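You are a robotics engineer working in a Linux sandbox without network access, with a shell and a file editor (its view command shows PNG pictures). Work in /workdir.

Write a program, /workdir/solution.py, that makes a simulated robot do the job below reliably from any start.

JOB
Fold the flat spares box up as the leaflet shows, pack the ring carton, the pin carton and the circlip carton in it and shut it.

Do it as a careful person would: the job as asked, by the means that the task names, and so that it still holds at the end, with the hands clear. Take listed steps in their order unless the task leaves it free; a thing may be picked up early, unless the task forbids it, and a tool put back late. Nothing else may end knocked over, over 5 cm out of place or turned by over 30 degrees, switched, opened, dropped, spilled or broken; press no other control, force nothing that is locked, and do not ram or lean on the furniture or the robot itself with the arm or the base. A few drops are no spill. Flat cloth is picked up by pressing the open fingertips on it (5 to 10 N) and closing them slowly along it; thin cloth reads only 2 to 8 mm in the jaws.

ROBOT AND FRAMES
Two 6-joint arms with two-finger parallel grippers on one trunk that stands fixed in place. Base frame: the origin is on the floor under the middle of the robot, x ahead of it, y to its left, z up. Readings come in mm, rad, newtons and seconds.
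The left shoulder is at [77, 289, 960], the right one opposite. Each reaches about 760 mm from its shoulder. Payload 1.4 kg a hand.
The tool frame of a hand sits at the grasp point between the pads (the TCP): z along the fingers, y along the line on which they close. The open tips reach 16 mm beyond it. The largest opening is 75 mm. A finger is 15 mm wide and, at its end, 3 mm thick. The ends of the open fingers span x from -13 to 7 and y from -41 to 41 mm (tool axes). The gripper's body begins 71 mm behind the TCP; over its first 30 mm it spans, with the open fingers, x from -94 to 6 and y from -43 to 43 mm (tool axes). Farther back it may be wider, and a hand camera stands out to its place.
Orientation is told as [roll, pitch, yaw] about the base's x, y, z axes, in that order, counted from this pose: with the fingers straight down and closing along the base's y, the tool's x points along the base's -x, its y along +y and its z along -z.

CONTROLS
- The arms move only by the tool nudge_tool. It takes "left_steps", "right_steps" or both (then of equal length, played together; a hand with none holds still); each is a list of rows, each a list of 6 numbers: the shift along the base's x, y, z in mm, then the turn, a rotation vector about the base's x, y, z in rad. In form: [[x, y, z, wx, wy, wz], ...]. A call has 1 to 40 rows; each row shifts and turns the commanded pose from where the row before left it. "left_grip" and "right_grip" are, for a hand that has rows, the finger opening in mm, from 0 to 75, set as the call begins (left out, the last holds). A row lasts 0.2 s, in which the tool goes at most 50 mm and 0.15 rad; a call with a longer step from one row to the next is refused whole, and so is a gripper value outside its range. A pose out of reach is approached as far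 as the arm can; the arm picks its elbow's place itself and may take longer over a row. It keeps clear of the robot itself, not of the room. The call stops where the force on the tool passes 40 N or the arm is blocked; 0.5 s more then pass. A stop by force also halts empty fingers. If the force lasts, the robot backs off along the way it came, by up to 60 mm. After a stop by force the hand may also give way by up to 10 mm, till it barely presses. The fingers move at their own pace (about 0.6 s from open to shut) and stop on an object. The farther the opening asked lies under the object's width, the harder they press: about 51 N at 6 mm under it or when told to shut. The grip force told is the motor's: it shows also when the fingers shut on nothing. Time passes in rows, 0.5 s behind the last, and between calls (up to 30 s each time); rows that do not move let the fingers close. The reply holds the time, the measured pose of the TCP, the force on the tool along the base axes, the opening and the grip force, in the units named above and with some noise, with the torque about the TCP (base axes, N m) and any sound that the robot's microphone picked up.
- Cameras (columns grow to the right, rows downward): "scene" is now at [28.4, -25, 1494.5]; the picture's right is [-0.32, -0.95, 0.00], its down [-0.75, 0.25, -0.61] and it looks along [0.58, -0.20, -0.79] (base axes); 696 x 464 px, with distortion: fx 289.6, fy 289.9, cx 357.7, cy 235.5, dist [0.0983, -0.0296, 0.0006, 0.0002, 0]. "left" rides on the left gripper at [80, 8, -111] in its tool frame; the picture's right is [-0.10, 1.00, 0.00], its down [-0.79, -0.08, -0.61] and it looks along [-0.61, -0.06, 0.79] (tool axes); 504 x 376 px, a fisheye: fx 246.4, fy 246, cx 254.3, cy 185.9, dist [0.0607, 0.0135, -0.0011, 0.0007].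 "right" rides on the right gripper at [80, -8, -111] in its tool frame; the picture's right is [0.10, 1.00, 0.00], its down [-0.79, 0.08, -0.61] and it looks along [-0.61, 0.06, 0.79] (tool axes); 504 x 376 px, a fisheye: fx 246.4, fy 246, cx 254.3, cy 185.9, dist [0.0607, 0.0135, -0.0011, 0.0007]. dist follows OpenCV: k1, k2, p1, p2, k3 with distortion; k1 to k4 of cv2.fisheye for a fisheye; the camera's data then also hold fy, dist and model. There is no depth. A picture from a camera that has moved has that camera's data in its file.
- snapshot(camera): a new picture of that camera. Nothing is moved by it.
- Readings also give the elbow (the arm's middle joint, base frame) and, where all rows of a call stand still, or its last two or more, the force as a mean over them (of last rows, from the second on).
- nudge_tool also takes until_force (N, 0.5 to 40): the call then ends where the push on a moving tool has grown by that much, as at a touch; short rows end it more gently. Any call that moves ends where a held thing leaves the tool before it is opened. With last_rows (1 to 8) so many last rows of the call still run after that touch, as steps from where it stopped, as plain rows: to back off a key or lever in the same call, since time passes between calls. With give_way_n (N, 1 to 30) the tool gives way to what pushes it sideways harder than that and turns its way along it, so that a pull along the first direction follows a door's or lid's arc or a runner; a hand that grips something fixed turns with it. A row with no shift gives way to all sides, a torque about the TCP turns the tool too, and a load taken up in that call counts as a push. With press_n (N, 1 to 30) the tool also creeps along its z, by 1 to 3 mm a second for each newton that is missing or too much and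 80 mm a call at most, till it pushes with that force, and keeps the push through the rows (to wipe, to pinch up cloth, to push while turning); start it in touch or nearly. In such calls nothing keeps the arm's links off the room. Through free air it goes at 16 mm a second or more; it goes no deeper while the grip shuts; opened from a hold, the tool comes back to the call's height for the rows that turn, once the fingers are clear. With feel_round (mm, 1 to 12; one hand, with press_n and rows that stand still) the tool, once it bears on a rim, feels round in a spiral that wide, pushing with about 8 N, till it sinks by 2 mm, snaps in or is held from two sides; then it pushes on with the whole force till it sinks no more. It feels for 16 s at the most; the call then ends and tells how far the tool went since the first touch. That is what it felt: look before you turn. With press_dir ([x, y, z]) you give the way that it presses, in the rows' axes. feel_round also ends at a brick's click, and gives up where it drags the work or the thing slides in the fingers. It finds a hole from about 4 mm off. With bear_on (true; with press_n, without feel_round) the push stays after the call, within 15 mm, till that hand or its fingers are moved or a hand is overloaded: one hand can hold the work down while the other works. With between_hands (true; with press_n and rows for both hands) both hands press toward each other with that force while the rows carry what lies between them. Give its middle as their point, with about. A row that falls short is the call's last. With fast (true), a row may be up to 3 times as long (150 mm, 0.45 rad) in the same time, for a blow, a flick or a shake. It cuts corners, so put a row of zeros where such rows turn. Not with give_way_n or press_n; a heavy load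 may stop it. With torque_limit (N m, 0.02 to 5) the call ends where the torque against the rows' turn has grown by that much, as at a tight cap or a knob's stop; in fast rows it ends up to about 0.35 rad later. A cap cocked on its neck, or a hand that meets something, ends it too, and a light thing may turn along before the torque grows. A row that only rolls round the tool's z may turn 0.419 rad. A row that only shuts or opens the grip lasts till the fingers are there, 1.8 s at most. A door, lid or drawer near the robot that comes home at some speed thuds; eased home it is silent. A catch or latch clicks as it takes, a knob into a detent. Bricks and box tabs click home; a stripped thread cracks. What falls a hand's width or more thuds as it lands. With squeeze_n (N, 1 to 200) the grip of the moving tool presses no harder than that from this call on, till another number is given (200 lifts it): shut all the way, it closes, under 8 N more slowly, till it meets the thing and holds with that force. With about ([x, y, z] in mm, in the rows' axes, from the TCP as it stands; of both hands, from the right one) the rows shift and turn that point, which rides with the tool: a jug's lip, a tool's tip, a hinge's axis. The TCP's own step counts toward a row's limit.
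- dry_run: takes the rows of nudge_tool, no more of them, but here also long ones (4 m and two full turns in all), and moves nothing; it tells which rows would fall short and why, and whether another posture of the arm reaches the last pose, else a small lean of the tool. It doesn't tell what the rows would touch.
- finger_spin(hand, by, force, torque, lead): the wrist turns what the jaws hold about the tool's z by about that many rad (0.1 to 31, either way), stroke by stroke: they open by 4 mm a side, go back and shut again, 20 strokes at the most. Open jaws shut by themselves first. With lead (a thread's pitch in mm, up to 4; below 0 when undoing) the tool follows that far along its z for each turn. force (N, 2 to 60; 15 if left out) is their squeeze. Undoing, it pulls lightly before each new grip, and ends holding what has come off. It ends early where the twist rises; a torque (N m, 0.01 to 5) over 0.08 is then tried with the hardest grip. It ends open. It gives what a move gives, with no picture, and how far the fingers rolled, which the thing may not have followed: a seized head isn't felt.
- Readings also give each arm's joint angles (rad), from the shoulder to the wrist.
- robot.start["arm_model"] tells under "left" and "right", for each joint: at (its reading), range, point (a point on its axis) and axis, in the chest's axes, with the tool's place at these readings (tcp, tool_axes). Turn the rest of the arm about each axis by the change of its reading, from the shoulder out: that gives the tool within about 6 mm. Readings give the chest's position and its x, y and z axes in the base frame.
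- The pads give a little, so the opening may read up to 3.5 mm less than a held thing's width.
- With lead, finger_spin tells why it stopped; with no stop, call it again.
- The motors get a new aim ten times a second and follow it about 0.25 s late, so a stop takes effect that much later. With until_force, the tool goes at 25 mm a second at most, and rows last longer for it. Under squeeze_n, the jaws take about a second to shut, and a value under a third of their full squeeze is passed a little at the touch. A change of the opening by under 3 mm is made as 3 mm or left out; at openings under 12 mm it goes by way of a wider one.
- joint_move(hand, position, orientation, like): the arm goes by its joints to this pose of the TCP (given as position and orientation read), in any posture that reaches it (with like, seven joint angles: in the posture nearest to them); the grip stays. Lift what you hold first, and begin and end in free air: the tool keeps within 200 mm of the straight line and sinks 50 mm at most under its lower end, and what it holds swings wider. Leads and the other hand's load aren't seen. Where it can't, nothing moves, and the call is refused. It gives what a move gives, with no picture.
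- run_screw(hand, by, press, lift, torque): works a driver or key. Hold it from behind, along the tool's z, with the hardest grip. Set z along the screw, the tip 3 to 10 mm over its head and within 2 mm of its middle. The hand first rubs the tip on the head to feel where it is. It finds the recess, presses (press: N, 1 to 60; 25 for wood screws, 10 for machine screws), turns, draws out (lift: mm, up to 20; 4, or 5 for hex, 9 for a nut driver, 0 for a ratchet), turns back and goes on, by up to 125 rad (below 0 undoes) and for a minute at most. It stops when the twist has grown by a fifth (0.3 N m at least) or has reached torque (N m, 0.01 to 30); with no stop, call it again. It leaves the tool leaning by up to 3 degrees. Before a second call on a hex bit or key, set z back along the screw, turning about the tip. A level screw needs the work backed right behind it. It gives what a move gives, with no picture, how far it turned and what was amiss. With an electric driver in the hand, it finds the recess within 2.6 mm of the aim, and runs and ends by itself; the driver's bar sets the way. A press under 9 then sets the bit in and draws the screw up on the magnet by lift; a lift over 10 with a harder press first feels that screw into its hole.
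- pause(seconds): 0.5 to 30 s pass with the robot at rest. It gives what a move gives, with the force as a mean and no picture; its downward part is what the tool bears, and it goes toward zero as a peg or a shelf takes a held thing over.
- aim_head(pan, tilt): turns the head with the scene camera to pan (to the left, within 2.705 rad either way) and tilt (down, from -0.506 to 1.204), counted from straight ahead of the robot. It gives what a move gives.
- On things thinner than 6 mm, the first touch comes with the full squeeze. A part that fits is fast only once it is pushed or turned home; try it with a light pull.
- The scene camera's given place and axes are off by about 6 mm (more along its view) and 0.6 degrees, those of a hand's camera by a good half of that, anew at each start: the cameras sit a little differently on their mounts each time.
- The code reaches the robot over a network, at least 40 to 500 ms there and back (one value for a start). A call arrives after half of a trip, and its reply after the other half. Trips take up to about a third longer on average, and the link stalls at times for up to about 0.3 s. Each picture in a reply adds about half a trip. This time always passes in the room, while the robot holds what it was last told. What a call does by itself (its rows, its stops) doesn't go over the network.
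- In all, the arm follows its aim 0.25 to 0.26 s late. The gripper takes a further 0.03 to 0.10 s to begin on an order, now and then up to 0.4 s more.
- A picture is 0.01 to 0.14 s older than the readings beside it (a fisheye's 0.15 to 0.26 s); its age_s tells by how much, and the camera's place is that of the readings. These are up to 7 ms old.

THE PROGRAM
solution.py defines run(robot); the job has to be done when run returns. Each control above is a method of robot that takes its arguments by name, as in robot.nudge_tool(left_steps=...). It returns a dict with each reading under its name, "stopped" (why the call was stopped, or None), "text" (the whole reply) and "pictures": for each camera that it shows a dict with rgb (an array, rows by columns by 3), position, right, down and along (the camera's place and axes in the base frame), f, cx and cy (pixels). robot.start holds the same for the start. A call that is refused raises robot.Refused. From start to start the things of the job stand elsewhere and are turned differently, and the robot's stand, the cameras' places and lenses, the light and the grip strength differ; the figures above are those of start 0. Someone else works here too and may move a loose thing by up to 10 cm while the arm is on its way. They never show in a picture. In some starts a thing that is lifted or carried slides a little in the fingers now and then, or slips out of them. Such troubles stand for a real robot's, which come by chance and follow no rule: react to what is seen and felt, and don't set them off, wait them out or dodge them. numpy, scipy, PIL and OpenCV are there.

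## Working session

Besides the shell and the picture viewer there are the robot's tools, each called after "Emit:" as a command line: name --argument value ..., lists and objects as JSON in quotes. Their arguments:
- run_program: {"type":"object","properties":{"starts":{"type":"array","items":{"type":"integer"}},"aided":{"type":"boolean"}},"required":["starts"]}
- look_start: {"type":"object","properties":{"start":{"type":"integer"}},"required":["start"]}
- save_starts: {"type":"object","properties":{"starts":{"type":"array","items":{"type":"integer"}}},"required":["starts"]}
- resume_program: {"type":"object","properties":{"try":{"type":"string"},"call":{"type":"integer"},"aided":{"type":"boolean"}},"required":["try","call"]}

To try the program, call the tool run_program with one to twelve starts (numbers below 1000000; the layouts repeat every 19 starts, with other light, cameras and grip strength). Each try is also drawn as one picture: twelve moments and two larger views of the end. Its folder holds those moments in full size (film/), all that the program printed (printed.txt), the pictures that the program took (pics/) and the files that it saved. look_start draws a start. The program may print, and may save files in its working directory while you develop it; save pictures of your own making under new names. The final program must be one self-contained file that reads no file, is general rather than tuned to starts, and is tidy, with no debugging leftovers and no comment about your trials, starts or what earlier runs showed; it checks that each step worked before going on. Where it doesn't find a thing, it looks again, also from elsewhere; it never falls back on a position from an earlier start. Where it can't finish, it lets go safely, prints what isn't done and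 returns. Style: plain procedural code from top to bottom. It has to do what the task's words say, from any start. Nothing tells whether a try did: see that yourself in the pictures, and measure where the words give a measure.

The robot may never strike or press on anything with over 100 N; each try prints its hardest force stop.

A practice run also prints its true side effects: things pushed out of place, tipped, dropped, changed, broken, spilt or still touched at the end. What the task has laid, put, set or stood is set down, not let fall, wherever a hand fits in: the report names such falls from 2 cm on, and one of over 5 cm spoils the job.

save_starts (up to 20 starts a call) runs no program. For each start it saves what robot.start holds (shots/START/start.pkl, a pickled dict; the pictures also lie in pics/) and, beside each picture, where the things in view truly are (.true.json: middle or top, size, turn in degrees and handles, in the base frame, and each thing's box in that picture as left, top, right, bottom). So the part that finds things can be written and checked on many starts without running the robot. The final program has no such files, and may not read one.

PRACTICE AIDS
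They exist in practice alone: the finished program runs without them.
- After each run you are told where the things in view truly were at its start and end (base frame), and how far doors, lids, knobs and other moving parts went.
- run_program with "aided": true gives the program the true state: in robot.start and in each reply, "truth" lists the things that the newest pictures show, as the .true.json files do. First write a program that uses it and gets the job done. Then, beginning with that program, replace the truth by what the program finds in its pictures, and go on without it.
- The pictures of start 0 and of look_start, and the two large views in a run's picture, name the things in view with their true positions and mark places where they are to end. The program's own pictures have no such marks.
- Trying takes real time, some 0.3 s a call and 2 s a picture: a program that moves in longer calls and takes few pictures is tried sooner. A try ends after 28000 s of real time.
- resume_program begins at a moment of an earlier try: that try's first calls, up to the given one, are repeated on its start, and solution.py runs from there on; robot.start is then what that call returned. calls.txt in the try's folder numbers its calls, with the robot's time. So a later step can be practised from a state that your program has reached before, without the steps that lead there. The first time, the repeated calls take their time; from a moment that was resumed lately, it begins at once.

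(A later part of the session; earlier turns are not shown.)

```bash
cd /workdir && cat src/j_slide.py src/h_hold.py
```

```text
# ---------------------------------------------------------------- sliding the box to where the hands can work

def stand_poses(job, stands):
    """Poses of the box for rows of x, y and yaw."""
    return np.concatenate([stands[..., :2], np.full_like(stands[..., :1], job.x[2])], -1), spin(2, stands[..., 2])


def stand_costs(job, stands):
    """Rates places for the box by its room from other things and by how well the table bears its floor."""
    poses = panel_poses((np.zeros(3), np.eye(3)), job.x[FOLDS])
    outline = np.vstack([place(pose, EDGES.at[EDGES.panel == k][::4]) for k, pose in enumerate(poses)])
    origins, rots = stand_poses(job, stands)
    points = origins[..., None, :] + turned(rots, outline)
    gaps = np.minimum(thing_gaps(job, points), block_gaps(SHELF_POSE, SHELF_HALF, points) - 10).min(-1)
    floor = origins[..., None, :] + turned(rots, grid_points([-WALL_U, WALL_U], [-WALL_V, WALL_V], [0]))
    return crowding(gaps, 8, 28) + 3 * (~on_table(job, floor)).sum(-1)


def wall_pinches(job):
    """Spots and tool rotations, in the box frame, at which a standing wall can be pinched, and what they cost."""
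    leans = np.arange(-40, 41, 10)
    if job.locked:
        walls = [(HOLD_SPOTS["front"][::2], tool_choices(np.pi / 2, [0], leans, [90, 270]))]
    else:
        walls = [(grid_points([s * (WALL_U + 24 / np.tan(fold(job, "side" + TAG[s])))], [-30, 0, 30], [24]),
                  tool_choices(heading_of(-s * EX), [12, 0, -10], leans, [90, 270]))
                 for s in (-1, 1) if fold(job, "side" + TAG[s]) > 62 * DEG]
    pairs = [(spot, rot) for spots, rots in walls for spot in spots for rot in rots]
    return np.reshape([p[0] for p in pairs], (-1, 3)), np.reshape([p[1] for p in pairs], (-1, 3, 3))


def slide_pieces(job, route):
    """Splits a route of the box into pieces that one pinch each can do. Returns None if it cannot be done."""
    spots, rots = wall_pinches(job)
    held = spots - np.einsum("nij,nj->ni", rots, lowest_point(rots) * [1, 0, 1])
    origins, axes = stand_poses(job, route)
    positions, turns = origins + np.einsum("kij,nj->nki", axes, held), axes @ rots[:, None]
    touched = FRONT_PANELS if job.locked else ("side-", "side+")
    balls = arm_balls("left", np.zeros((len(rots), 6)), positions[:, 0], turns[:, 0], PINCH_OPENING)
    gaps = card_gaps(present_panels(job), balls, touched, FINGER_SIDE != 0)[:, :-len(LINK_BALLS)].min(1)
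    costs = np.full((2,) + positions.shape[:2], np.inf)
    for i, hand in enumerate(HANDS):
        for k in range(len(route)):
            rated = path_costs(job, hand, positions[:, k, None], turns[:, k, None], PINCH_OPENING, [], np.zeros(3))
            costs[i, rated.keep, k] = rated.costs + (crowding(gaps, 3, 10) + 2 * (1 + rots[:, 2, 2]))[rated.keep]
    pieces, first = [], 0
    while first < len(route) - 1:
        worst = np.maximum.accumulate(costs[..., first:], -1)
        steps = (worst < 3).sum(-1) - 1
        if steps.max() < 1 or len(pieces) > 3:
            return None
        i, n = np.unravel_index(worst[..., steps.max()].argmin(), steps.shape)
        pieces.append(SimpleNamespace(hand=HANDS[i], spot=spots[n], rot=rots[n],
                                      route=route[first:first + steps.max() + 1]))
        first += steps.max()
    return pieces


def plan_slide(job, goal):
    """A clear way for the box to the place goal, as pieces, or None."""
    start, count = job.x[STAND], 120
    moves = np.tile([*(goal - start)[:2], wrap(goal[2] - start[2])], (count, 1))
    if abs(moves[0, 2]) > 2:
        moves[::2, 2] -= np.sign(moves[0, 2]) * 2 * np.pi
    share = np.linspace(0, 1, int(np.linalg.norm(moves[0] * [1, 1, 300]) / 22) + 6)[:, None]
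    bows = job.random.normal(0, 1, (2, count, 1, 3)) * np.linspace(0, 1, count)[:, None, None] * [80, 80, 0.3]
    routes = start + share * moves[:, None] + bows[0] * np.sin(np.pi * share) + bows[1] * np.sin(2 * np.pi * share) / 2
    crowded = stand_costs(job, routes)
    crowded = (crowded - crowded[0, 0] * (1 - share[:, 0]) ** 2).max(1)
    lengths = np.linalg.norm(np.diff(routes, axis=1) * [1, 1, 200], axis=-1).sum(1)
    for k in np.argsort(crowded + lengths / 200)[:3]:
        pieces = slide_pieces(job, routes[k]) if crowded[k] < 2.5 else None
        if pieces:
            return pieces
    return None


def slide_box(job, piece):
    """Pinches a wall and slides the box along a route."""
    hand = piece.hand
    park(job, OTHER[hand])
    pinch_wall(job, hand, piece.spot, box_pose(job.x)[1] @ piece.rot)
    tool, box, thickness = tool_pose(job, hand), box_pose(job.x), job.arms[hand].opening
    held = local(box, tool[0]), box[1].T @ tool[1]
    share = np.linspace(0, 1, 2 * len(piece.route))
    route = between(piece.route, share * (len(piece.route) - 1))
    off = job.x[STAND] - route[0]
    origins, axes = stand_poses(job, route + np.outer(1 - share, [*off[:2], wrap(off[2])]))
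    origins[:-1, 2] += 3
    stopped = follow(job, {hand: (origins + axes @ held[0], axes @ held[1])})
    tool = tool_pose(job, hand)
    rot = tool[1] @ held[1].T
    job.x[STAND] = *(tool[0] - rot @ held[0])[:2], heading_of(rot[:, 0])
    loosen(job, 6, 3 * DEG)
    if stopped or job.arms[hand].opening < thickness - 1.2:
        raise Failed("the box did not follow the hand")
    stand_off(job, hand)
    aim_head(job, heading_of(job.x))
    glance(job, hand)


def imagined(job, stand):
    """A copy of the job with the box at another place and both hands free."""
    trial = twin(job)
    trial.x[STAND] = stand
    trial.arms = {hand: SimpleNamespace(**{**vars(arm), "holds": None}) for hand, arm in job.arms.items()}
    return trial


def stands_to_try(job, liked):
    """Free places for the box, well apart, from those nearest to a liked one on.

    For a box whose lid lies to the right, the mirror images of the liked places count too.
    """
    if np.cos(job.x[5]) < 0:
        liked = liked + [(x, -y, 180 - yaw) for x, y, yaw in liked]
    stands = grid_points(np.arange(260, 541, 15), np.arange(-300, 301, 15), np.arange(-180, 180, 7.5) * DEG)

    def apart(other):
        offsets = stands - other
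        return np.hypot(np.hypot(offsets[:, 0], 0.6 * offsets[:, 1]), 130 * wrap(offsets[:, 2]))

    ranks = np.min([apart([x, y, yaw * DEG]) for x, y, yaw in liked], 0) + 0.12 * apart(job.x[STAND])
    nearest = np.argsort(ranks)[:9000]
    stands, ranks = stands[nearest], ranks[nearest]
    costs = stand_costs(job, stands)
    ranks = np.where(costs < 1.5, ranks + 25 * costs, np.inf)
    picks = []
    while len(picks) < 80 and np.isfinite(ranks.min()):
        picks.append(stands[ranks.argmin()])
        ranks[apart(picks[-1]) < 32] = np.inf
    return picks


def find_plan(job, move):
    """Plans a move. Where the hands cannot do it well, the box is first slid to a better place."""
    plan = move.planner(job, move)
    if plan.total > move.fair and len(wall_pinches(job)[0]):
        best, pieces = plan.total - 1, []
        for tried, stand in enumerate(stands_to_try(job, move.liked)):
            if best < move.fair - 1 + 0.12 * tried and (pieces or tried > 24):
                break
            total = move.planner(imagined(job, stand), move).total
            way = plan_slide(job, stand) if total < best else None
            if way:
                best, pieces = total, way
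        for piece in pieces:
            slide_box(job, piece)
        if pieces:
            plan = move.planner(job, move)
    if plan is NO_PLAN:
        raise Failed("the hands cannot get at the box")
    return plan


def let_go(job):
    """Frees both hands, the one that holds the box down last, and parks them."""
    for hand in sorted(HANDS, key=lambda h: job.arms[h].holds is not None):
        if np.linalg.norm(tool_pose(job, hand)[0] - park_pose(hand)[0]) > 40:
            stand_off(job, hand, np.clip(job.x[2] + 72 - tip_place(job, hand)[2], 45, 75))
    first, second = sorted(HANDS, key=lambda h: -tool_pose(job, h)[0][2])
    try:
        park(job, first)
    except Failed:
        stand_off(job, first)
    park(job, second)
    park(job, first)


def try_move(job, move, attempt):
    """Plans and plays a move; later attempts go about it differently. After trouble it lets go and looks again."""
    job.variety, before = 0.5 * attempt, job.x[FOLDS].copy()
    job.tried = job.tried if attempt else []
    try:
        job.tried = job.tried + [find_plan(job, move)]
        move.player(job, move, job.tried[-1])
    except (Failed, job.robot.Refused):
        let_go(job)
        doubt(job, PANELS[INDEX[move.panel]].line, 20 * DEG)
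        look_again(job)
    if (job.x[FOLDS] - before).max() > 8 * DEG:
        job.tried = []
    job.variety = 0.0


# ---------------------------------------------------------------- holding the box down

HOLD_FORCE = 16.0
HOLD_SPOTS = {"floor": grid_points([-64, -32, 0, 32, 64], [-40, -20, 0, 20, 40], [HALF_CARD]),
              "front": grid_points([-50, -25, 0, 25, 50], [-68], [24]),
              "rim": grid_points([-50, -25, 0, 25, 50], [-69], [49.6])}
NO_PLAN = SimpleNamespace(total=14.0)


def claw_points(opening, sides=(1, -1)):
    """Points along the edges of the fingers' ends."""
    z = np.r_[np.arange(16, 6, -0.5), np.arange(6, -26, -1.5)]
    back, front, thick = (np.interp(-z, -FINGER[:, 0], FINGER[:, k]) for k in (1, 2, 3))
    edges = [np.stack([x, y, z], 1) for x in (back, front) for y in (0 * thick, thick)]
    edges += [np.array([[x, y, 16] for x in np.linspace(-5, 6, 12) for y in (0, 1.25, 2.5)])]
    return np.vstack([(np.vstack(edges) + [0, opening / 2, 0]) * [1, side, 1] for side in sides])


def lowest_point(rot, opening=0.0):
    """The tool's point that is lowest at each of these rotations."""
    points = claw_points(opening)
    points = points[points[:, 2] == 16]
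    return points[turned(rot, points)[..., 2].argmin(-1)]


def hold_choices(job, hand, support, stages):
    """Ways in which the hand could press on the floor, or pinch the front wall, while the box goes through stages."""
    spots = HOLD_SPOTS[support]
    point = in_box(job, spots)
    if support == "floor":
        toward = bearing(hand, point.mean(0))
        twist, lean, sideways = grid_points([-1.5, -1, -0.5, 0, 0.5, 1, 1.5], [0, 0.2, 0.4, 0.55, 0.7, 0.85],
                                            [-0.5, -0.25, 0, 0.25, 0.5]).T
        rots = hand_rotation(toward + twist, np.hypot(lean, sideways), toward + np.arctan2(sideways, lean))
        square = tool_choices(box_heading(job, EY), [-24, -12, 0, 12, 24], np.arange(-36, 37, 12), [90, 270])
        rots, twist = np.concatenate([rots, square]), np.r_[twist, np.ones(len(square))]
        opening, force, touched, awkward = 0, HOLD_FORCE, (), 0.03 * twist ** 2
    elif support == "rim":
        rots = tool_choices(box_heading(job, EY), [14, 22, 30, 38], np.arange(-36, 37, 12), [90, 270])
        opening, force, touched, awkward = 0, HOLD_FORCE, FRONT_PANELS, 0
    else:
        rots = tool_choices(box_heading(job, EY), [0], np.arange(-40, 41, 10), [90, 270])
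        opening, force, touched, awkward = PINCH_OPENING, HOLD_FORCE / 2, FRONT_PANELS, 0
    positions = point[:, None] - np.einsum("nij,nj->ni", rots, lowest_point(rots))
    spot, pick = np.divmod(np.arange(len(spots) * len(rots)), len(rots))
    rated = path_costs(job, hand, positions.reshape(-1, 1, 3), rots[pick][:, None], opening, [], -force * EZ)
    spot, pick = spot[rated.keep], pick[rated.keep]
    choices = SimpleNamespace(spots=spots[spot], rots=rots[pick], balls=rated.balls[:, 0], aimed=rated.aimed[:, 0],
                              costs=rated.costs + 0.4 + (1 + rots[:, 2, 2] + awkward)[pick])
    arm = job.arms[hand]
    if arm.holds is not None and np.linalg.norm(spots - arm.holds, axis=1).min() < 1:
        present = dict(spots=arm.holds, rots=np.zeros((3, 3)), balls=present_balls(job, hand), costs=job.variety,
                       aimed=aimed_balls(hand, arm.aim, np.zeros(3), 0)[0])
        for key, value in present.items():
            setattr(choices, key, np.concatenate([getattr(choices, key), [value]]))
    gaps = card_gaps(stages[0], choices.balls, touched, FINGER_SIDE != 0)
    for poses in stages[1:]:
        still = ["~" + p.name for p, a, b in zip(PANELS, poses, stages[0]) if np.allclose(a[1], b[1])]
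        gaps = np.minimum(gaps, card_gaps(poses, choices.balls, [*touched, *still], FINGER_SIDE != 0))
    choices.costs += crowding((gaps / np.where(FINGER_SIDE != 0, 1.0, 1.5)).min(-1, initial=99), 4, 14)
    return choices


def hold_strain(job, spots, points, forces):
    """How near the floor, held at each of the spots, comes to tipping or turning under forces at points."""
    box = box_pose(job.x)
    points, forces = local(box, points), forces @ box[1]
    down = HOLD_FORCE - forces[:, 2]
    centres = (HOLD_FORCE * spots[:, None] - forces[:, 2:] * points + forces * points[:, 2:]) / down[:, None]
    twists = np.cross(points - spots[:, None], forces)[..., 2] / down
    return (crowding(-outside(PANELS[0], centres).max(1), 5, 45)
            + 0.5 * (np.abs(twists).max(1) / 20) ** 2)


def best_few(rated, count):
    """Indices into rated of its cheapest candidates whose hands lie well apart."""
    costs, picks = rated.costs.copy(), []
    body = rated.balls[:, rated.balls.shape[1] // 2, [CAMERA_BALL, CAMERA_BALL - 1]].reshape(len(costs), 6)
    while len(picks) < count and len(costs) and costs.min() < 10:
        picks.append(costs.argmin())
        costs[np.linalg.norm(body - body[picks[-1]], axis=1) < 75] = np.inf
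    return picks


def retry_cost(job, hand, at, rot):
    """What it costs to go about a move as in the attempts that failed."""
    return sum(0.4 * np.array_equal(failed.at, at) + 0.4 * (np.linalg.norm(turn_between(failed.rot, rot)) < 0.3)
               for failed in job.tried if failed.hand == hand)


def pair_up(job, options, support, stages):
    """Picks the best of the working hand's options that leaves the other hand a way to hold the support down."""
    choices, best = {}, NO_PLAN
    for option in options:
        option.cost += retry_cost(job, option.hand, option.at, option.rot)
    for option in sorted(options, key=lambda o: o.cost):
        if option.cost >= best.total:
            break
        helper = OTHER[option.hand]
        if helper not in choices:
            choices[helper] = hold_choices(job, helper, support, stages)
        holds = choices[helper]
        if len(holds.costs) == 0:
            continue
        costs = holds.costs + (support == "floor") * hold_strain(job, holds.spots, option.points, option.forces)
        for few in np.array_split(np.argsort(costs)[:720], 12):
            few = few[option.cost + costs[few] < best.total]
            if len(few) == 0:
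                break
            totals = option.cost + costs[few] + crowding(arms_gap(holds.balls[few], option.balls), 20, 50)
            few, totals = few[totals < best.total], totals[totals < best.total]
            totals += crowding(arms_gap(holds.aimed[few], option.aimed), 14, 30)
            if len(few) and totals.min() < best.total:
                pick, best = few[totals.argmin()], option
                best.total, best.support, best.spot, best.hold_rot = totals.min(), support, holds.spots[pick], holds.rots[pick]
    return best


def press_down(job, hand, spot, rot):
    """Holds the box down with the shut fingers of one hand."""
    tip = lowest_point(rot)
    if job.arms[hand].holds is not None:
        stand_off(job, hand)
    travel(job, hand, at_tip(in_box(job, spot) + 22 * EZ, rot, tip), 0)
    if spot[2] > HALF_CARD:
        glance(job, hand)
        settle(job, hand, at_tip(in_box(job, spot) + 16 * EZ, rot, tip), tip)
    path = line(tool_pose(job, hand), at_tip(in_box(job, spot), rot, tip), tip=tip, rows=4)
    path = joined(path, *[(path[0][-1:], path[1][-1:])] * 7)
    job.arms[hand].holds = spot
    rising = [0, 0, 0, 0.03, 0.08, 0.15, 0.3, 0.5, 0.7, 0.87, 1]
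    if follow(job, {hand: path}, pushes={hand: np.outer(rising, -HOLD_FORCE * EZ)}):
        raise Failed(f"the {hand} hand could not hold the box down")


def pinch_wall(job, hand, spot, rot):
    """Takes a standing wall between the jaws."""
    tip = lowest_point(rot) * [1, 0, 1]
    if job.arms[hand].holds is not None:
        stand_off(job, hand)
    pose = at_tip(in_box(job, spot), rot, tip)
    travel(job, hand, (pose[0] - rot[:, 2] * 45 / -rot[2, 2], rot), PINCH_OPENING)
    glance(job, hand)
    slide(job, hand, at_tip(in_box(job, spot), rot, tip), 12)
    job.arms[hand].holds = spot
    thinnest, thickest = (5, 14) if job.locked else (0.7, 6)
    if not thinnest < shut_jaws(job, hand, 32) < thickest:
        raise Failed(f"the {hand} hand missed a wall of the box")


def make_room(job, hand, pose):
    """Parks the other hand if it is in the way of this pose."""
    balls = arm_balls(hand, motor_joints(job, hand, *pose)[0], *pose, 0)
    if arms_gap(balls, present_balls(job, OTHER[hand])) < 45:
        park(job, OTHER[hand])


def take_hold(job, plan):
    """Puts the helping hand where the plan wants it, if it is not there yet."""
    helper = OTHER[plan.hand]
    if job.arms[plan.hand].holds is not None:
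        stand_off(job, plan.hand)
    if not plan.hold_rot.any():
        return
    make_room(job, helper, at_tip(in_box(job, plan.spot), plan.hold_rot))
    if plan.support == "front":
        pinch_wall(job, helper, plan.spot, plan.hold_rot)
        through(job, helper, [tool_pose(job, helper)[0] - EZ] * 4, plan.hold_rot, np.zeros(3),
                np.outer([0.1, 0.2, 0.35, 0.5], -HOLD_FORCE * EZ))
    else:
        press_down(job, helper, plan.spot, plan.hold_rot)
    job.arms[helper].hold_aim = job.arms[helper].aim.copy()
```

```bash
cd /workdir && cat src/i_fold.py src/i_pry.py
```

```text
# ---------------------------------------------------------------- bending creases

CREASE_MOMENT = 0.92  # N mm for each mm of crease, while it yields
KEPT_SHARE = 0.58     # of the angle at which a crease is held for some seconds


def crease_moment(name):
    panel = PANELS[INDEX[name]]
    on_crease = panel.corners[np.abs((panel.corners - panel.point[:2]) @ panel.way[:2]) < 0.1]
    return CREASE_MOMENT * np.linalg.norm(on_crease[0] - on_crease[-1])


def lever(name, spot):
    """Distance on the flat blank from a crease to a spot."""
    panel = PANELS[INDEX[name]]
    return (spot - panel.point[:2]) @ panel.way[:2]


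def crease_angle(poses, k):
    panel = PANELS[k]
    way = poses[panel.parent][1].T @ poses[k][1] @ panel.way
    return np.arctan2(way[2], way @ panel.way)


def push_along(job, plan, track, stride, most, stray):
    """Pushes a panel along a track, a stride (mm) at a time, and harder (by most N at most) while the finger trails.

    The track has points of the plan's tip, the forces there and the panel's normals. It ends where the finger
    is more than stray off the track. Returns the index reached and the last force.
    """
    fine = np.linspace(0, len(track.points) - 1, 400)
    points = between(track.points, fine)
    length = np.r_[0, np.cumsum(np.linalg.norm(np.diff(points, axis=0), axis=1))]
    at, extra, steer, stalls = 0, 0.0, np.zeros(3), 0
    for _ in range(int(length[-1] / stride) + 8):
        goal = min(np.searchsorted(length, length[at] + stride), len(fine) - 1)
        rows = np.linspace(fine[at], fine[goal], 5)[1:]
        forces = between(track.forces, rows) + extra * between(track.normals, rows) + steer
        rots = turn(between(getattr(track, "turns", 0 * track.points), rows)) @ plan.rot
        through(job, plan.hand, between(track.points, rows), rots, plan.tip, forces, forces)
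        here = tip_place(job, plan.hand, plan.tip)
        before, at = at, np.linalg.norm(points - here, axis=1).argmin()
        stalled = length[at] < length[before] + 1
        stalls = stalls + (stalled and (extra >= most or length[at] > length[-1] - 5))
        if np.linalg.norm(here - points[at]) > stray or length[at] > length[-1] - 1.5 or stalls > 1:
            break
        extra = np.clip(extra + 0.13 * (length[goal] - length[at] - 1) + 0.6 * stalled, -1, most)
        steer = np.clip(steer + track.steering * (points[at] - here), -2, 2)
    return fine[at], forces[-1]


def pad_foot(rots, inward):
    """For open fingers, the outer of which stands on the table: the tool's point at the foot of its pad."""
    sides = -np.sign(rots[:, :, 1] @ inward)
    points = np.einsum("nij,nkj->nki", rots, claw_points(WIDE, [1]) * np.stack([1 + 0 * sides, sides, 1 + 0 * sides], 1)[:, None])
    heights = points[..., 2] - points[..., 2].min(1, keepdims=True)
    rows = np.arange(len(rots))
    pick = np.where(heights <= 2.5, points @ inward, -np.inf).argmax(1)
    return np.einsum("nji,nj->ni", rots, points[rows, pick] - heights[rows, pick, None] * EZ)


def lift_arc(job, lift, spot, shares):
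    """The track of an edge's lower corner at shares of a lift, with the stages and the ways out."""
    rises = lift.rise * np.asarray(shares, float)
    angles = fold(job, lift.crease) + rises
    giving = np.minimum(rises / (12 * DEG), 1) + 0.25 * np.maximum(rises / (12 * DEG) - 1, 0) ** 0.7
    stages = [folded(job, {lift.crease: angle, **{name: fold(job, name) + most * give for name, most in lift.giving.items()}})
              for angle, give in zip(angles, giving)]
    points = np.array([place(poses[INDEX[lift.panel]], [*spot, -HALF_CARD]) for poses in stages])
    crease, pose = PANELS[INDEX[lift.crease]], stages[0][INDEX[lift.crease]]
    axis = pose[1] @ crease.axis
    normals = unit(np.cross(axis, points - place(pose, crease.point)))
    ways = np.cross(normals, axis)
    need = crease_moment(lift.crease) / lever(lift.crease, spot)
    bending = need * np.interp(rises, [0, 0.2, 0.6], [0, 1, 1.15])
    thrust = max(3.2 + 1.7 * need, 6.5) + 0.5 * min(job.variety, 2) + 0 * angles
    if points[0, 2] > table_height(job) + 3.5:
        thrust = np.interp(angles, [0.5, 1.1], [2.2 + 0.9 * need, 1.0 + 0.3 * need])
    return SimpleNamespace(stages=stages, points=points, ways=ways, normals=normals, steering=0.0, angles=angles,
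                           depth=np.clip(points[0, 2] - table_height(job), 0, 11),
                           forces=bending[:, None] * normals - thrust[:, None] * ways)


def plan_lift(job, lift):
    options = []
    for spot in lift.spots:
        arc = lift_arc(job, lift, spot, [0, 0, 0.35, 0.7, 1])
        stages, points, ways, forces = arc.stages, arc.points - arc.depth * EZ, arc.ways, arc.forces
        points[0], forces[0] = points[0] + 10 * ways[0] + 20 * EZ, 0
        # The hand is turned a little, so that the lowest corner of the pad meets the edge first.
        askew, lean = grid_points([0, 6, 13], np.arange(-45, 46, 9), [0])[:, :2].T
        choices = np.concatenate([tool_choices(heading_of(-ways[0]) + a * DEG * np.sign(b), [6, 9, 14], [b], [90, 270], False)
                                  for a, b in zip(askew, lean)])
        awkward = np.repeat(0.06 * np.abs(askew - 6), 6) + 2 * (1 + choices[:, 2, 2]) + 8 * np.abs(choices[:, 2, 1]) - 0.8
        tips = pad_foot(choices, -ways[0])
        rots = np.repeat(choices[:, None], len(points), 1)
        positions = points - np.einsum("nkij,nj->nki", rots, tips)
        for hand in HANDS:
            rated = path_costs(job, hand, positions, rots, WIDE, stages, forces, [lift.panel])
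            rated.costs += awkward[rated.keep]
            options += [SimpleNamespace(hand=hand, cost=rated.costs[i], balls=rated.balls[i], aimed=rated.aimed[i],
                                        rot=choices[rated.keep[i]], tip=tips[rated.keep[i]], at=spot,
                                        points=points[1:], forces=forces[1:]) for i in best_few(rated, 5)]
    return pair_up(job, options, lift.support, stages[1:])


def touch_down(job, hand, point, rot, tip):
    """Lowers a fingertip at a point of the table till it sinks no more. Returns whether it met anything."""
    through(job, hand, [point + up * EZ for up in (13, 8, 4, 1, -2)], rot, tip, rest=1)
    for depth in (6, 10, 14):
        before = tip_place(job, hand, tip)[2]
        through(job, hand, [point - (depth - 2) * EZ, point - depth * EZ], rot, tip)
        if before - tip_place(job, hand, tip)[2] < 1.0 and tip_place(job, hand, tip)[2] > point[2] - depth + 4:
            return True
    return False


def meet_edge(job, plan, arc):
    """Sets the outer fingertip down beside an edge and slides it home. Returns where it is, from the edge."""
    hand, rot, tip = plan.hand, plan.rot, plan.tip
    foot, out = arc.points[0] - arc.depth * EZ, unit(arc.ways[0] * [1, 1, 0])
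    if arc.depth > 10:
        through(job, hand, [foot + 8 * out + up * EZ for up in (14, 6, 2, 0)], rot, tip)
        on_table = False
    else:
        on_table = touch_down(job, hand, foot + 6 * out, rot, tip)
    here = tip_place(job, hand, tip)
    goal = np.r_[foot[:2], here[2] if on_table else max(here[2], foot[2] - 9)]
    share = np.minimum(np.arange(1, 9) / 5, 1)[:, None]
    forces = -2.5 * share * out
    if on_table:
        forces = between(np.array([-4 * EZ, -7 * out - 4.5 * EZ, arc.forces[0] - 1.5 * EZ]), [0, .3, .6, .8, 1, 1, 1.5, 2])
    through(job, hand, here + share * (goal - here), rot, tip, forces, forces)
    miss = tip_place(job, hand, tip) - arc.points[0]
    return miss - max(miss @ out - 2, 0) * out


def lift_edge(job, lift, plan):
    """Pushes the pad of an open finger against a low edge and carries it up by friction."""
    hand, rot, tip = plan.hand, plan.rot, plan.tip
    take_hold(job, plan)
    arc = lift_arc(job, lift, plan.at, [0])
    travel(job, hand, at_tip(arc.points[0] + 8 * unit(arc.ways[0] * [1, 1, 0]) + 20 * EZ, rot, tip), WIDE)
    glance(job, hand)
    arc = lift_arc(job, lift, plan.at, np.linspace(0, 1, 13))
    angles = arc.angles
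    arc.points = arc.points + meet_edge(job, plan, arc)
    reached, force = push_along(job, plan, arc, lift.stride * (1 if arc.depth < 3.5 else 1.5), 2.5,
                                6 + 0.7 * arc.depth)
    wait(job, 2)
    back = between(arc.points, reached * np.array([1, 0.9, 0.75, 0.6]))
    out = unit(arc.ways[0] * [1, 1, 0])
    leaving = [*back[:2], back[2] + 2 * out, back[3] + 9 * out, back[3] + 12 * out + 12 * EZ, back[3] + 12 * out + 28 * EZ]
    fading = np.outer([0.55, 0.25, 0, 0, 0, 0], force)
    through(job, hand, leaving, rot, tip, fading, fading, free=True)
    expect(job, lift.crease, max(angles[0], 0.6 * np.interp(reached, np.arange(13), angles) - 0.06), 14 * DEG)
    doubt(job, set(PANELS[INDEX[lift.panel]].line) - {INDEX[lift.crease]}, 2 * DEG)
    glance(job, hand)


def touch_positions(rots, points, edge_point, outward, push, depth):
    """Tool positions at which the finger (its points) reaches depth past a panel's edge and just touches it,
    and how far from its end it touches."""
    along = np.cross(outward, push)
    axis = rots[..., 2] - (rots[..., 2] @ along)[:, None] * along
    inward = np.where((axis @ push < 0)[:, None], unit(axis), -outward)
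    sideways = np.cross(along, -inward)
    cloud = turned(rots, points)
    deep, lead = np.einsum("cnj,cj->cn", cloud, inward), np.einsum("cnj,cj->cn", cloud, sideways)
    deepest = deep.max(1)
    counted = deep > deepest[:, None] - depth
    lead = np.where(counted, lead, -np.inf)
    near = np.exp((lead - lead.max(1, keepdims=True)) / 0.7)
    middle = (near * (cloud @ along)).sum(1) / near.sum(1)
    short = deepest - (near * deep).sum(1) / near.sum(1)
    return (edge_point + inward * (depth - deepest)[:, None] - sideways * (lead.max(1) + HALF_CARD)[:, None]
            - along * middle[:, None]), short


def stroke_stages(job, stroke, count):
    """The panels' poses at even steps of a stroke, and the size of its push at each."""
    angles = np.array([list(key.values()) for key in stroke.keys])
    length = np.r_[0, np.cumsum(np.abs(np.diff(angles, axis=0)).max(1) + 1e-6)]
    steps = np.linspace(0, length[-1], count)
    stages = [folded(job, {name: np.interp(s, length, angles[:, k]) for k, name in enumerate(stroke.keys[0])})
              for s in steps]
    return stages, np.interp(steps, length, stroke.pushes)


def stroke_path(job, stroke, spot, rots, points, stages, sizes):
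    """Tool positions and forces (candidate, stage) of a push on a panel."""
    positions, forces, shorts = [], [], []
    for poses, size in zip(stages, sizes):
        origin, axes = poses[INDEX[stroke.panel]]
        outward, push = axes @ stroke.outward, axes[:, 2]
        position, short = touch_positions(rots, points, place((origin, axes), [*spot, 0]), outward, push, stroke.depth)
        low = position[:, 2] + turned(rots, points[points[:, 2] == 16])[..., 2].min(1) - table_height(job)
        positions.append(position + np.maximum(4 - low, 0)[:, None] * EZ)
        slant = -(rots[..., 2] @ push) / np.maximum(-(rots[..., 2] @ outward) - 0.15, 0.01)
        forces.append(size * (push - np.clip(slant + 0.3, 0, stroke.thrust)[:, None] * outward))
        shorts.append(short)
    return np.stack(positions, 1), np.stack(forces, 1), np.stack(shorts, 1)


def entry_shift(stroke, stages, rots):
    """From where the finger first touches to where it waits, clear of the panel."""
    push = stages[0][INDEX[stroke.panel]][1][:, 2]
    across = push - (rots[..., 2] @ push)[..., None] * rots[..., 2]
    return -9 * unit(across * [1, 1, 0])


def plan_stroke(job, stroke):
    stages, sizes = stroke_stages(job, stroke, 5)
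    normals = np.array([poses[INDEX[stroke.panel]][1][:, 2] for poses in stages])
    choices = tool_choices(heading_of(normals.sum(0)), np.arange(-42, 43, 14), np.arange(-42, 43, 14), np.arange(0, 360, 30))
    points = claw_points(0)[::3]
    options = []
    for spot in stroke.spots:
        contacts = np.array([place(poses[INDEX[stroke.panel]], [*spot, 0]) for poses in stages])
        for hand in HANDS:
            near = choices[motor_joints(job, hand, contacts[2] - choices @ TIP, choices)[1] > -0.15]
            if len(near) == 0:
                continue
            positions, forces, shorts = stroke_path(job, stroke, spot, near, points, stages, sizes)
            waiting = positions[:, :1] + entry_shift(stroke, stages, near)[:, None] + 25 * EZ
            rated = path_costs(job, hand, np.concatenate([waiting, positions], 1),
                               np.repeat(near[:, None], len(stages) + 1, 1), 0, stages[:1] + stages,
                               np.concatenate([0 * waiting, forces], 1), [stroke.panel], FINGER_SIDE != 0)
            near, positions, forces = near[rated.keep], positions[rated.keep], forces[rated.keep]
            reach = np.linalg.norm(positions + (near @ TIP)[:, None] - contacts, axis=-1)
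            rated.costs += (1.5 * (1 + near[:, 2, 2]) + 0.12 * ((reach / stroke.depth - 1) ** 2).sum(1)
                            + 2 * np.maximum(-(near[:, :, 2] @ normals[:2].T) - 0.85, 0).sum(1)
                            + stroke.by_tip * (shorts[rated.keep, :2].mean(1) / stroke.depth
                                               + 3.3 * np.maximum(-(near[:, :, 2] @ normals[0]) - 0.25, 0)))
            options += [SimpleNamespace(hand=hand, cost=rated.costs[i], balls=rated.balls[i], aimed=rated.aimed[i],
                                        rot=near[i], tip=np.zeros(3), at=spot, points=contacts, forces=forces[i])
                        for i in best_few(rated, 6)]
    return pair_up(job, options, stroke.support, stages)


def play_stroke(job, stroke, plan):
    """Pushes a panel round with the shut fingers, holds it till the crease has set, and lets it come back."""
    hand, rot = plan.hand, plan.rot
    take_hold(job, plan)
    for last in (False, True):
        stages, sizes = stroke_stages(job, stroke, 20)
        positions, forces, _ = (a[0] for a in stroke_path(job, stroke, plan.at, rot[None], claw_points(0), stages, sizes))
        waiting = positions[0] + entry_shift(stroke, stages, rot)
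        if not last:
            travel(job, hand, (waiting + 25 * EZ, rot), 0)
            glance(job, hand)
    normals = np.array([poses[INDEX[stroke.panel]][1][:, 2] for poses in stages])
    forces *= np.minimum(np.arange(1, len(stages) + 1) / 3, 1)[:, None]
    through(job, hand, [waiting + 22 * EZ, waiting + 12 * EZ, waiting + 4 * EZ, waiting, positions[0]], rot, plan.tip)
    track = SimpleNamespace(points=positions, forces=forces, normals=normals, steering=0.08)
    reached, force = push_along(job, plan, track, stroke.stride, stroke.extra, 14)
    wait(job, 4)
    back = np.linspace(reached, stroke.back * reached, 10)[1:]
    fading = (force @ between(normals, reached)) * np.linspace(0.7, -0.3, len(back)).clip(0)
    points = between(positions, back) + np.outer(np.linspace(0, stroke.rise, len(back)), EZ)
    leaving = points[-1] - 5 * between(normals, back[-1]) * [1, 1, 0]
    fading = np.vstack([fading[:, None] * between(normals, back), np.zeros((3, 3))])
    through(job, hand, [*points, leaving, leaving + 12 * EZ, leaving + 26 * EZ], rot, plan.tip, fading, fading, free=True)
    held = np.interp(reached, np.arange(len(stages)), [crease_angle(poses, INDEX[stroke.panel]) for poses in stages])
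    expect(job, stroke.panel, max(fold(job, stroke.panel), KEPT_SHARE * held), 18 * DEG)
    doubt(job, PANELS[INDEX[stroke.panel]].line[:-1], 7 * DEG)
    doubt(job, [k for k, panel in enumerate(PANELS) if panel.parent == INDEX[stroke.panel]], 10 * DEG)
    glance(job, hand)


# ---------------------------------------------------------------- prying a flat edge off the table

PRY_FORCE, PRY_GAP = 22.0, 6.5


def pry_rots(job, move, level, tilts):
    """Rotations of a hand that tilts about the crease, from the one at which both fingertips are down."""
    return turn(np.outer(tilts, box_pose(job.x)[1] @ PANELS[INDEX[move.crease]].axis)) @ level


def pry_tips(job, move, rot, opening):
    """The fingertip that stands on the blank, and the one beyond its edge."""
    out = np.sign(rot[:, 1] @ box_pose(job.x)[1] @ PANELS[INDEX[move.crease]].way) * EY * opening / 2
    return lowest_point(rot) * [1, 0, 1] - out, lowest_point(rot) * [1, 0, 1] + out


def bearing_down(rots, point, shares):
    """Forces and moments with which shares of the prying force bear down at a point of the tool."""
    forces = np.outer(shares, -PRY_FORCE * EZ)
    return np.hstack([forces, np.cross(rots @ (point - TIP), forces)])


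def plan_pry(job, move):
    best, way, stages = NO_PLAN, PANELS[INDEX[move.crease]].way, [present_panels(job)] * 4
    for lean, twist, k in grid_points(np.arange(-40, 41, 8), [90, 270], range(len(move.spots))):
        rot = tool_choices(box_heading(job, -way) + 4 * DEG * np.sign(lean), [0], [lean], [twist], False)[0]
        spot, inner = move.spots[int(k)], pry_tips(job, move, rot, WIDE)[0]
        rots = np.array([pry_rots(job, move, rot, [-0.04, -0.04, top / 2, top]) for top in move.tops])
        pivot = in_box(job, [*spot, HALF_CARD] + (PRY_GAP - WIDE) * way)
        pushes = np.array([bearing_down(some, inner, [0, 1, 1, 1]) for some in rots])
        for hand in HANDS:
            rated = path_costs(job, hand, pivot + np.outer([25, 0, 0, 0], EZ) - rots @ inner, rots, WIDE, stages, pushes,
                               [move.panel])
            totals = (rated.costs + 2 * (move.tops[0] - move.tops[rated.keep]) + 3.4 * (lean != 0) + 3 * (1 + rot[2, 2])
                      + 0.3 * (k > 0) + retry_cost(job, hand, spot, rot))
            if totals.min(initial=99) < best.total:
                best = SimpleNamespace(hand=hand, total=totals.min(), rot=rot, at=spot,
                                       top=move.tops[rated.keep[totals.argmin()]])
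    return best


def pry_edge(job, move, plan):
    """With one fingertip pressed on the blank, takes an edge with the other and tilts the hand."""
    hand, arm, width = plan.hand, job.arms[plan.hand], lever(move.crease, plan.at)
    if arm.holds is not None:
        stand_off(job, hand)
    park(job, OTHER[hand])
    inner, outer = pry_tips(job, move, plan.rot, WIDE)
    rot = pry_rots(job, move, plan.rot, [-HALF_CARD * 2 / WIDE])[0]
    foot = [*plan.at, -HALF_CARD] + PRY_GAP * PANELS[INDEX[move.crease]].way
    travel(job, hand, at_tip(in_box(job, foot) + 20 * EZ, rot, outer), WIDE)
    glance(job, hand)
    through(job, hand, in_box(job, foot) + np.outer([14, 9, 5, 2, 0, 0, 0, 0, 0, 0], EZ), rot, outer,
            bearing_down(rot, (inner + outer) / 2, [0, 0, 0, 0, 0.05, 0.15, 0.3, 0.5, 0.75, 1]), rest=1)
    DEVSHOW(job, move, plan, 'press')
    level, pivot = tool_pose(job, hand)[1], tip_place(job, hand, inner)
    through(job, hand, [pivot] * 2, level, inner, bearing_down(level, 0.85 * inner + 0.15 * outer, [1, 1]))
    arm.gripping = True
    send(job, {hand: arm.aim[None]}, {hand: width + 2}, rest=9, squeeze_n=move.squeeze)
    DEVSHOW(job, move, plan, 'shut')
    tilts = 1.04 * plan.top * np.clip(np.arange(-1, 22) / (plan.top / 0.09 + 1), 0, 1)
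    span = max(arm.opening - width, 0)
    openings = span * np.cos(tilts) + np.sqrt(width ** 2 - (span * np.sin(tilts)) ** 2)
    rots = pry_rots(job, move, level, tilts)
    points = [pivot + rot @ (inner - pry_tips(job, move, plan.rot, opening)[0]) for rot, opening in zip(rots, openings)]
    follow(job, {hand: (points - rots @ inner, rots)}, {hand: width + 1}, surge=60, squeeze_n=move.squeeze + 1,
           pushes={hand: bearing_down(rots, inner, np.full(len(rots), 1.1))})
    DEVSHOW(job, move, plan, '%.0f' % (plan.top / DEG))
    send(job, {hand: np.linspace(arm.aim, arm.q, 5)[1:]}, {hand: WIDE}, squeeze_n=200)
    stand_off(job, hand, 40)
    expect(job, move.crease, 0.5 * plan.top, 14 * DEG)
    loosen(job, 3)
    glance(job, hand)
```

```bash
cd /workdir && cat dev/common.py dev/trace.py; grep -v '^$' runs/090_start39/out.txt | sed -n '/--- fold_ears/,$p' | cut -c1-220 | head -70
```

```text
def tipbox(job,h,T=TIP): return local(box_pose(job.x),tip_place(job,h,T))
def tr(name): return DEV.truth.get(TRUE_NAMES[SHORT.index(name)],{}).get('now',np.nan)
def tb():
    b=DEV.truth.get('flat spares box'); return b['centre']+[b['yaw'],b['tilt']] if b else [0]*5
def cheat(job):
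    for n,k in zip(TRUE_NAMES,PANELS[1:]):
        t=DEV.truth.get(n,{}).get('now')
        if t is not None: expect(job,k.name,t*DEG,1*DEG)
def trs(job=None):
    s=''
    for i,k in enumerate(SHORT):
        t=tr(k); e=job.x[FOLDS][i]/DEG if job else t
        if abs(t-DEV.shown.get(k,0))>2.5 or abs(t-e)>6: s+=' %s %.0f'%(k,t)+('/%.0f'%e if abs(t-e)>2.5 else '')+('MISS' if abs(t-e)>12 else ''); DEV.shown[k]=t
    return s+(' TILT %.0f'%tb()[4] if tb()[4]>1 else '')
DEV.shown={}; DEV.cheat=True; DEV.extra=True; DEV.verbose=False
def snap(job,*names):
    for n in names: take_picture(job,n)
def note(job,hand,tag=''):
    b=tb(); print('%4d %s %s box %.0f %.0f y%.0f (%+.0f %+.0f %+.0f)'%(DEV.calls,hand[0],tag,b[0],b[1],b[3],job.x[0]-b[0],job.x[1]-b[1],wrap(job.x[5]-b[3]*DEG)/DEG)+trs(job))
_glance=glance; _look_again=look_again; _read=read_creases; _fit_share=fit_share
def fit_share(views):
    DEV.share=' '.join('%d/%d'%(v.fit.shown,v.fit.sought) for v in views); return _fit_share(views)
def glance(job,hand):
    try: _glance(job,hand)
    finally: note(job,hand,DEV.share)
def look_again(job):
    try: _look_again(job)
    finally: note(job,'A',DEV.share)
_find_plan=find_plan
def find_plan(job,move):
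    t=time.process_time(); name=move.planner.__name__[5:]+' '+getattr(move,'panel',getattr(move,'name',''))
    try: p=_find_plan(job,move)
    finally: t=time.process_time()-t
    B=box_pose(job.x)[1]
    print('%4d >> %s: %s %.1f/%.1f at %s z %s hold %s %s var %.1f %.0fs'%(DEV.calls,name,p.hand[0],getattr(p,'cost',0),p.total,np.round(getattr(p,'at',getattr(p,'slot',0))),(B.T@p.rot[:,2]*100).round(),getattr(p,'spot',[0,0])[:2],(B.T@getattr(p,'hold_rot',B)[:,2]*100).round(),job.variety,t))
    return p
_slide_box=slide_box
def slide_box(job,piece):
    print('%4d >> slide %s at %s from %s to %s'%(DEV.calls,piece.hand[0],piece.spot,(piece.route[0]/[1,1,DEG]).round(),(piece.route[-1]/[1,1,DEG]).round())); _slide_box(job,piece)
_try_move=try_move
def try_move(job,move,attempt):
    ckpt(job,'%d'%DEV.calls,DEV.step,True); _try_move(job,move,attempt)
def _failed(self,*a):
    Exception.__init__(self,*a); print('%4d !! %s'%(DEV.calls,a[0]),trs())
Failed.__init__=_failed
_lean_on=lean_on
def lean_on(job,plan,point,force,rows=5):
    _lean_on(job,plan,point,force,rows)
    if DEV.verbose: print('       lean',np.array(point,float),force,'at',box_tip(job,plan),trs())
_push_along=push_along
def push_along(job,plan,track,*a):
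    r=_push_along(job,plan,track,*a); print('       pushed %.0f%% %.1f N'%(100*r[0]/(len(track.points)-1),np.linalg.norm(r[1])),trs()); return r
DEV_STEPS=[(f.__name__,f) for _,f in STEPS]

def DEVSHOW(job,move,plan,tag):
    arm=job.arms[plan.hand]; way=PANELS[INDEX[move.crease]].way; i,o=pry_tips(job,move,plan.rot,arm.opening); i,o=tipbox(job,plan.hand,i),tipbox(job,plan.hand,o)
    _print('%s%s[w%.1f g%.0f z%.0f I%.0f,%.1f O%.0f,%.1f t%.0f]'%('\n      ' if tag=='press' else '',tag,arm.opening,job.reply[plan.hand+'_grip_force'],job.reply[plan.hand+'_wrist_force'][2],way@i,i[2],way@o,o[2],tr(SHORT[INDEX[move.crease]-1])),end=' ',file=_out,flush=True)
"""trace.py RUN FIRST LAST HAND: the lowest points of both fingers in the box frame after each call"""
exec(open('/workdir/dev/offline.py').read())
log,V=views_of(sys.argv[1]); a,b,hand=int(sys.argv[2]),int(sys.argv[3]),sys.argv[4]
def state_at(c):
    later=[v for v in V if v.call>c]; return later[0].job if later else V[-1].job
for c,name,kw,r in log:
    if not a<=c<=b or name=='snapshot': continue
    job=state_at(c); B=box_pose(job.x); q=solve_joints(hand,*told_tool(r,hand))[0]
    p,R=true_chain(job,hand,q,0.)[:2]; w=r[hand+'_grip_width']; s=''
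    for side in (1,-1):
        pts=local(B,place((p,R),claw_points(w,[side]))); s+=' %s'%pts[pts[:,2].argmin()]
        if w<5: break
    t={SHORT[TRUE_NAMES.index(x['name'][16:])]:round(x['now']) for x in r.get('truth',[]) or [] if x['name'][16:] in TRUE_NAMES and abs(x.get('now',0))>1.5}
    t={k:v for k,v in t.items() if len(sys.argv)<6 or k in sys.argv[5].split(',')}
    print(c,len(kw.get(hand+'_steps',[])),s,'w%.0f'%w,'F',(B[1].T@r[hand+'_wrist_force']).round(),t,'z0 %.1f'%job.x[2],(r['stopped'] or '')[:20])
--- fold_ears at call 132, clock 317
 132 >> stroke front ear-: r 0.7/1.2 at [-141. -114.] z [ 52.  -0. -86.] hold [ 32. -20.] [-22. -12. -97.] var 0.0 1s
 138 r 58/74 box 459 135 y38 (-5 -2 +0)
       pushed 99% 0.8 N  s- 73 fe- 125
 150 r 64/68 49/52 45/50 box 458 135 y38 (-5 -4 +0) fe- 73
 150 >> slide l at [-102.7  -30.    24. ] from [453. 131.  38.] to [440. 135.  -8.]
 154 l 80/84 box 459 135 y38 (-6 -4 +1)
 162 l 87/89 box 442 139 y-8 (-6 -3 +1) s- 79/76
 162 >> stroke front ear+: r 2.3/2.8 at [ 141. -114.] z [  3.  51. -86.] hold [-32.  20.] [ -7. -24. -97.] var 0.0 6s
 166 r 79/82 box 442 139 y-8 (-6 -2 +0)
       pushed 99% 0.7 N  s+ 72 fe+ 134
 179 r 73/84 99/109 86/88 box 442 139 y-8 (-7 -3 +0) fe+ 79/84
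 179 >> stroke back ear-: l 0.9/2.0 at [-141.  114.] z [ 52.  -0. -86.] hold [-64. -40.] [-30.  42. -86.] var 0.0 0s
 185 l 103/104 box 442 139 y-8 (-6 -4 +0)
       pushed 99% 0.4 N  s- 75 be- 128
 196 l 104/104 59/82 68/73 box 442 139 y-8 (-6 -4 -0) be- 74
 196 >> slide l at [-102.4  -30.    24. ] from [436. 135.  -8.] to [455. 120.  15.]
 200 l 70/83 box 442 138 y-8 (-7 -2 +1)
 208 l 81/86 box 458 122 y15 (-5 -5 +0) s- 79/76
 208 >> stroke back ear+: l 1.8/2.4 at [141. 114.] z [ -2. -69. -72.] hold [-32. -20.] [ 17.  10. -98.] var 0.0 3s
 213 l 75/84 box 458 122 y15 (-4 -3 -0)
       pushed 99% 0.7 N  s+ 69 be+ 137
 225 l 71/80 96/99 109/115 box 458 122 y15 (-6 -3 -0) be+ 80
 225 >> stroke side+: l 0.1/0.8 at [145.  30.] z [  0. -24. -97.] hold [-64. -20.] [ 17.  11. -98.] var 0.0 1s
 230 l 66/68 box 458 122 y15 (-5 -3 -0)
       pushed 100% 1.5 N  s+ 92
 237 l 67/70 72/80 54/61 box 458 122 y15 (-6 -2 -0) s+ 78
--- raise_front at call 237, clock 600
 237 >> slide l at [-101.9  -30.    24. ] from [452. 120.  15.] to [440. 195.  -8.]
 241 l 81/83 box 458 122 y15 (-5 -3 +0)
 249 l 79/85 box 444 199 y-9 (-5 -3 +1)
 249 >> pry inner: l 0.0/2.1 at [ -15. -171.] z [   0.   -0. -100.] hold [0, 0] [  0.  -0. 100.] var 0.0 6s
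 251 l 73/84 box 444 199 y-9 (-6 -4 +1)
      press[w74.8 g0 z26 I104,1.6 O179,-0.7 t0] shut[w66.0 g12 z26 I107,2.0 O173,-0.2 t0] 22[w63.2 g9 z20 I107,2.2 O166,25.9 t18]  262 l 87/90 45/48 63/66 box 444 197 y-9 (-7 -4 +1) rim 4
 262 >> pry inner: l 0.0/2.6 at [ -15. -171.] z [   0.   -0. -100.] hold [0, 0] [ -0.   0. 100.] var 0.5 0s
 264 l 73/85 box 444 197 y-9 (-7 -4 +1)
      press[w74.8 g0 z26 I104,2.2 O179,-0.1 t4] shut[w72.8 g5 z26 I105,2.2 O178,0.3 t4] 22[w61.2 g9 z20 I108,1.9 O165,24.3 t19]  275 l 84/86 47/48 60/65 box 444 197 y-8 (-7 -4 -0)
 275 >> lift inner: r 1.0/2.6 at [ -15. -171.] z [ 47.   9. -88.] hold [-64.  20.] [ 35. -29. -89.] var 1.0 1s
 279 r 111/116 box 444 197 y-8 (-7 -4 -0)
       pushed 100% 3.6 N  s- 73 fe- 82 fe+ 83 fr 69 rim 14 in 7
 298 r 91/95 117/128 63/72 box 443 197 y-8 (-7 -4 -0) fe- 73 fe+ 79 fr 37 rim 8 in 1
--- lock_front at call 298, clock 756
 298 >> roll inner: r 0.9/2.0 at 0 z [ 61.  -0. -79.] hold [ 0. 40.] [ 31. -51. -80.] var 0.0 1s
 305 r 59/81 50/72 60/66 box 443 197 y-8 (-7 -2 +0)
       pushed 98% 6.0 N  s- 68 fe- 142 s+ 68 fe+ 142 fr 104 rim 50 in 12
 367 !! the inner wall does not go down  s- 36 fe- 150 s+ 36 fe+ 150 fr 127 rim 34 in 1
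 375 A 235/246 box 444 208 y-9 (-5 -2 +1) s- 57/71MISS fe- 94/75MISS fr 75 rim 27/4MISS in 1/25MISS
 375 >> roll inner: r 1.5/3.0 at -12 z [ 61.  -0. -79.] hold [ 0. 40.] [ 32. -50. -80.] var 0.5 1s
 381 r 77/93 52/69 14/16 box 445 208 y-9 (-7 -1 +0) s- 57/71MISS fe- 94/76MISS s+ 57 fe+ 94/82MISS rim 27/8MISS in 1/22MISS
       pushed 100% 5.5 N  s- 62 fe- 148 s+ 62 fe+ 148 fr 109 rim 53 in 9
 434 !! the inner wall does not go down  s- 35 s+ 35 fr 128 rim 36 in 1
 442 A 237/248 box 446 218 y-9 (-6 -3 +0) s- 55/67MISS fe- 94/76MISS fr 76 rim 28/0MISS in 1/34MISS
 442 >> roll inner: r 1.5/3.0 at -12 z [ 38.  -0. -92.] hold [ 0. 40.] [ 34. -49. -80.] var 1.0 1s
 448 r 70/92 44/69 12/15 box 446 218 y-9 (-6 -2 +0) s- 55/62 fe- 94/79MISS s+ 55 fe+ 94/81MISS rim 28/3MISS in 1/30MISS
       pushed 100% 5.5 N  s- 61 fe- 162 s+ 61 fe+ 162 fr 110 rim 76 in 10
 465 !! the inner wall was not caught  s- 54 fe- 170 fe+ 115 fr 73 rim 84 in 1
 473 A 231/242 box 447 219 y-9 (-7 -3 +0) fe- 113/81MISS rim 83/5MISS in 1/102MISS
 473 >> roll inner: r 1.8/2.9 at -12 z [ 38.  -0. -92.] hold [-32.  40.] [ -3. -48. -88.] var 1.5 1s
 479 r 63/70 73/93 24/32 box 447 219 y-9 (-5 -2 +0) fe- 112/81MISS fe+ 110/86MISS rim 83/16MISS in 1/88MISS
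       pushed 14% 5.2 N  s- 64 fe- 150 s+ 81 fe+ 156 fr 96
 532 !! the inner wall does not go down  s- 92 fe- 132 s+ 92 fe+ 126 fr 82 rim 97
 542 A 196/246 box 446 217 y-9 (-6 -4 -0) s- 73/65 fe- 106/76MISS fr 73/68 rim 84/89
 542 >> roll inner: r 2.2/3.3 at 0 z [ 38.  -0. -92.] hold [ 0. 40.] [ 34. -49. -80.] var 2.0 1s
 548 r 58/113 60/72 13/13 box 446 217 y-9 (-5 -2 +0) s- 72/66 fe- 106/76MISS s+ 74/70 fe+ 104/84MISS rim 84/90
       pushed 27% 2.8 N  s- 83 fe- 137 s+ 84 fe+ 135 fr 94 rim 80
 601 !! the inner wall does not go down  s- 92 s+ 92 rim 90
 611 A 199/244 box 446 217 y-9 (-3 -4 +0) s- 73 fe- 106/73MISS fr 73/70 rim 84/59MISS in 1/38MISS
 611 !! the inner wall's tabs have not clicked home 
Traceback (most recent call last):
  File "solution.py", line 3104, in run
```

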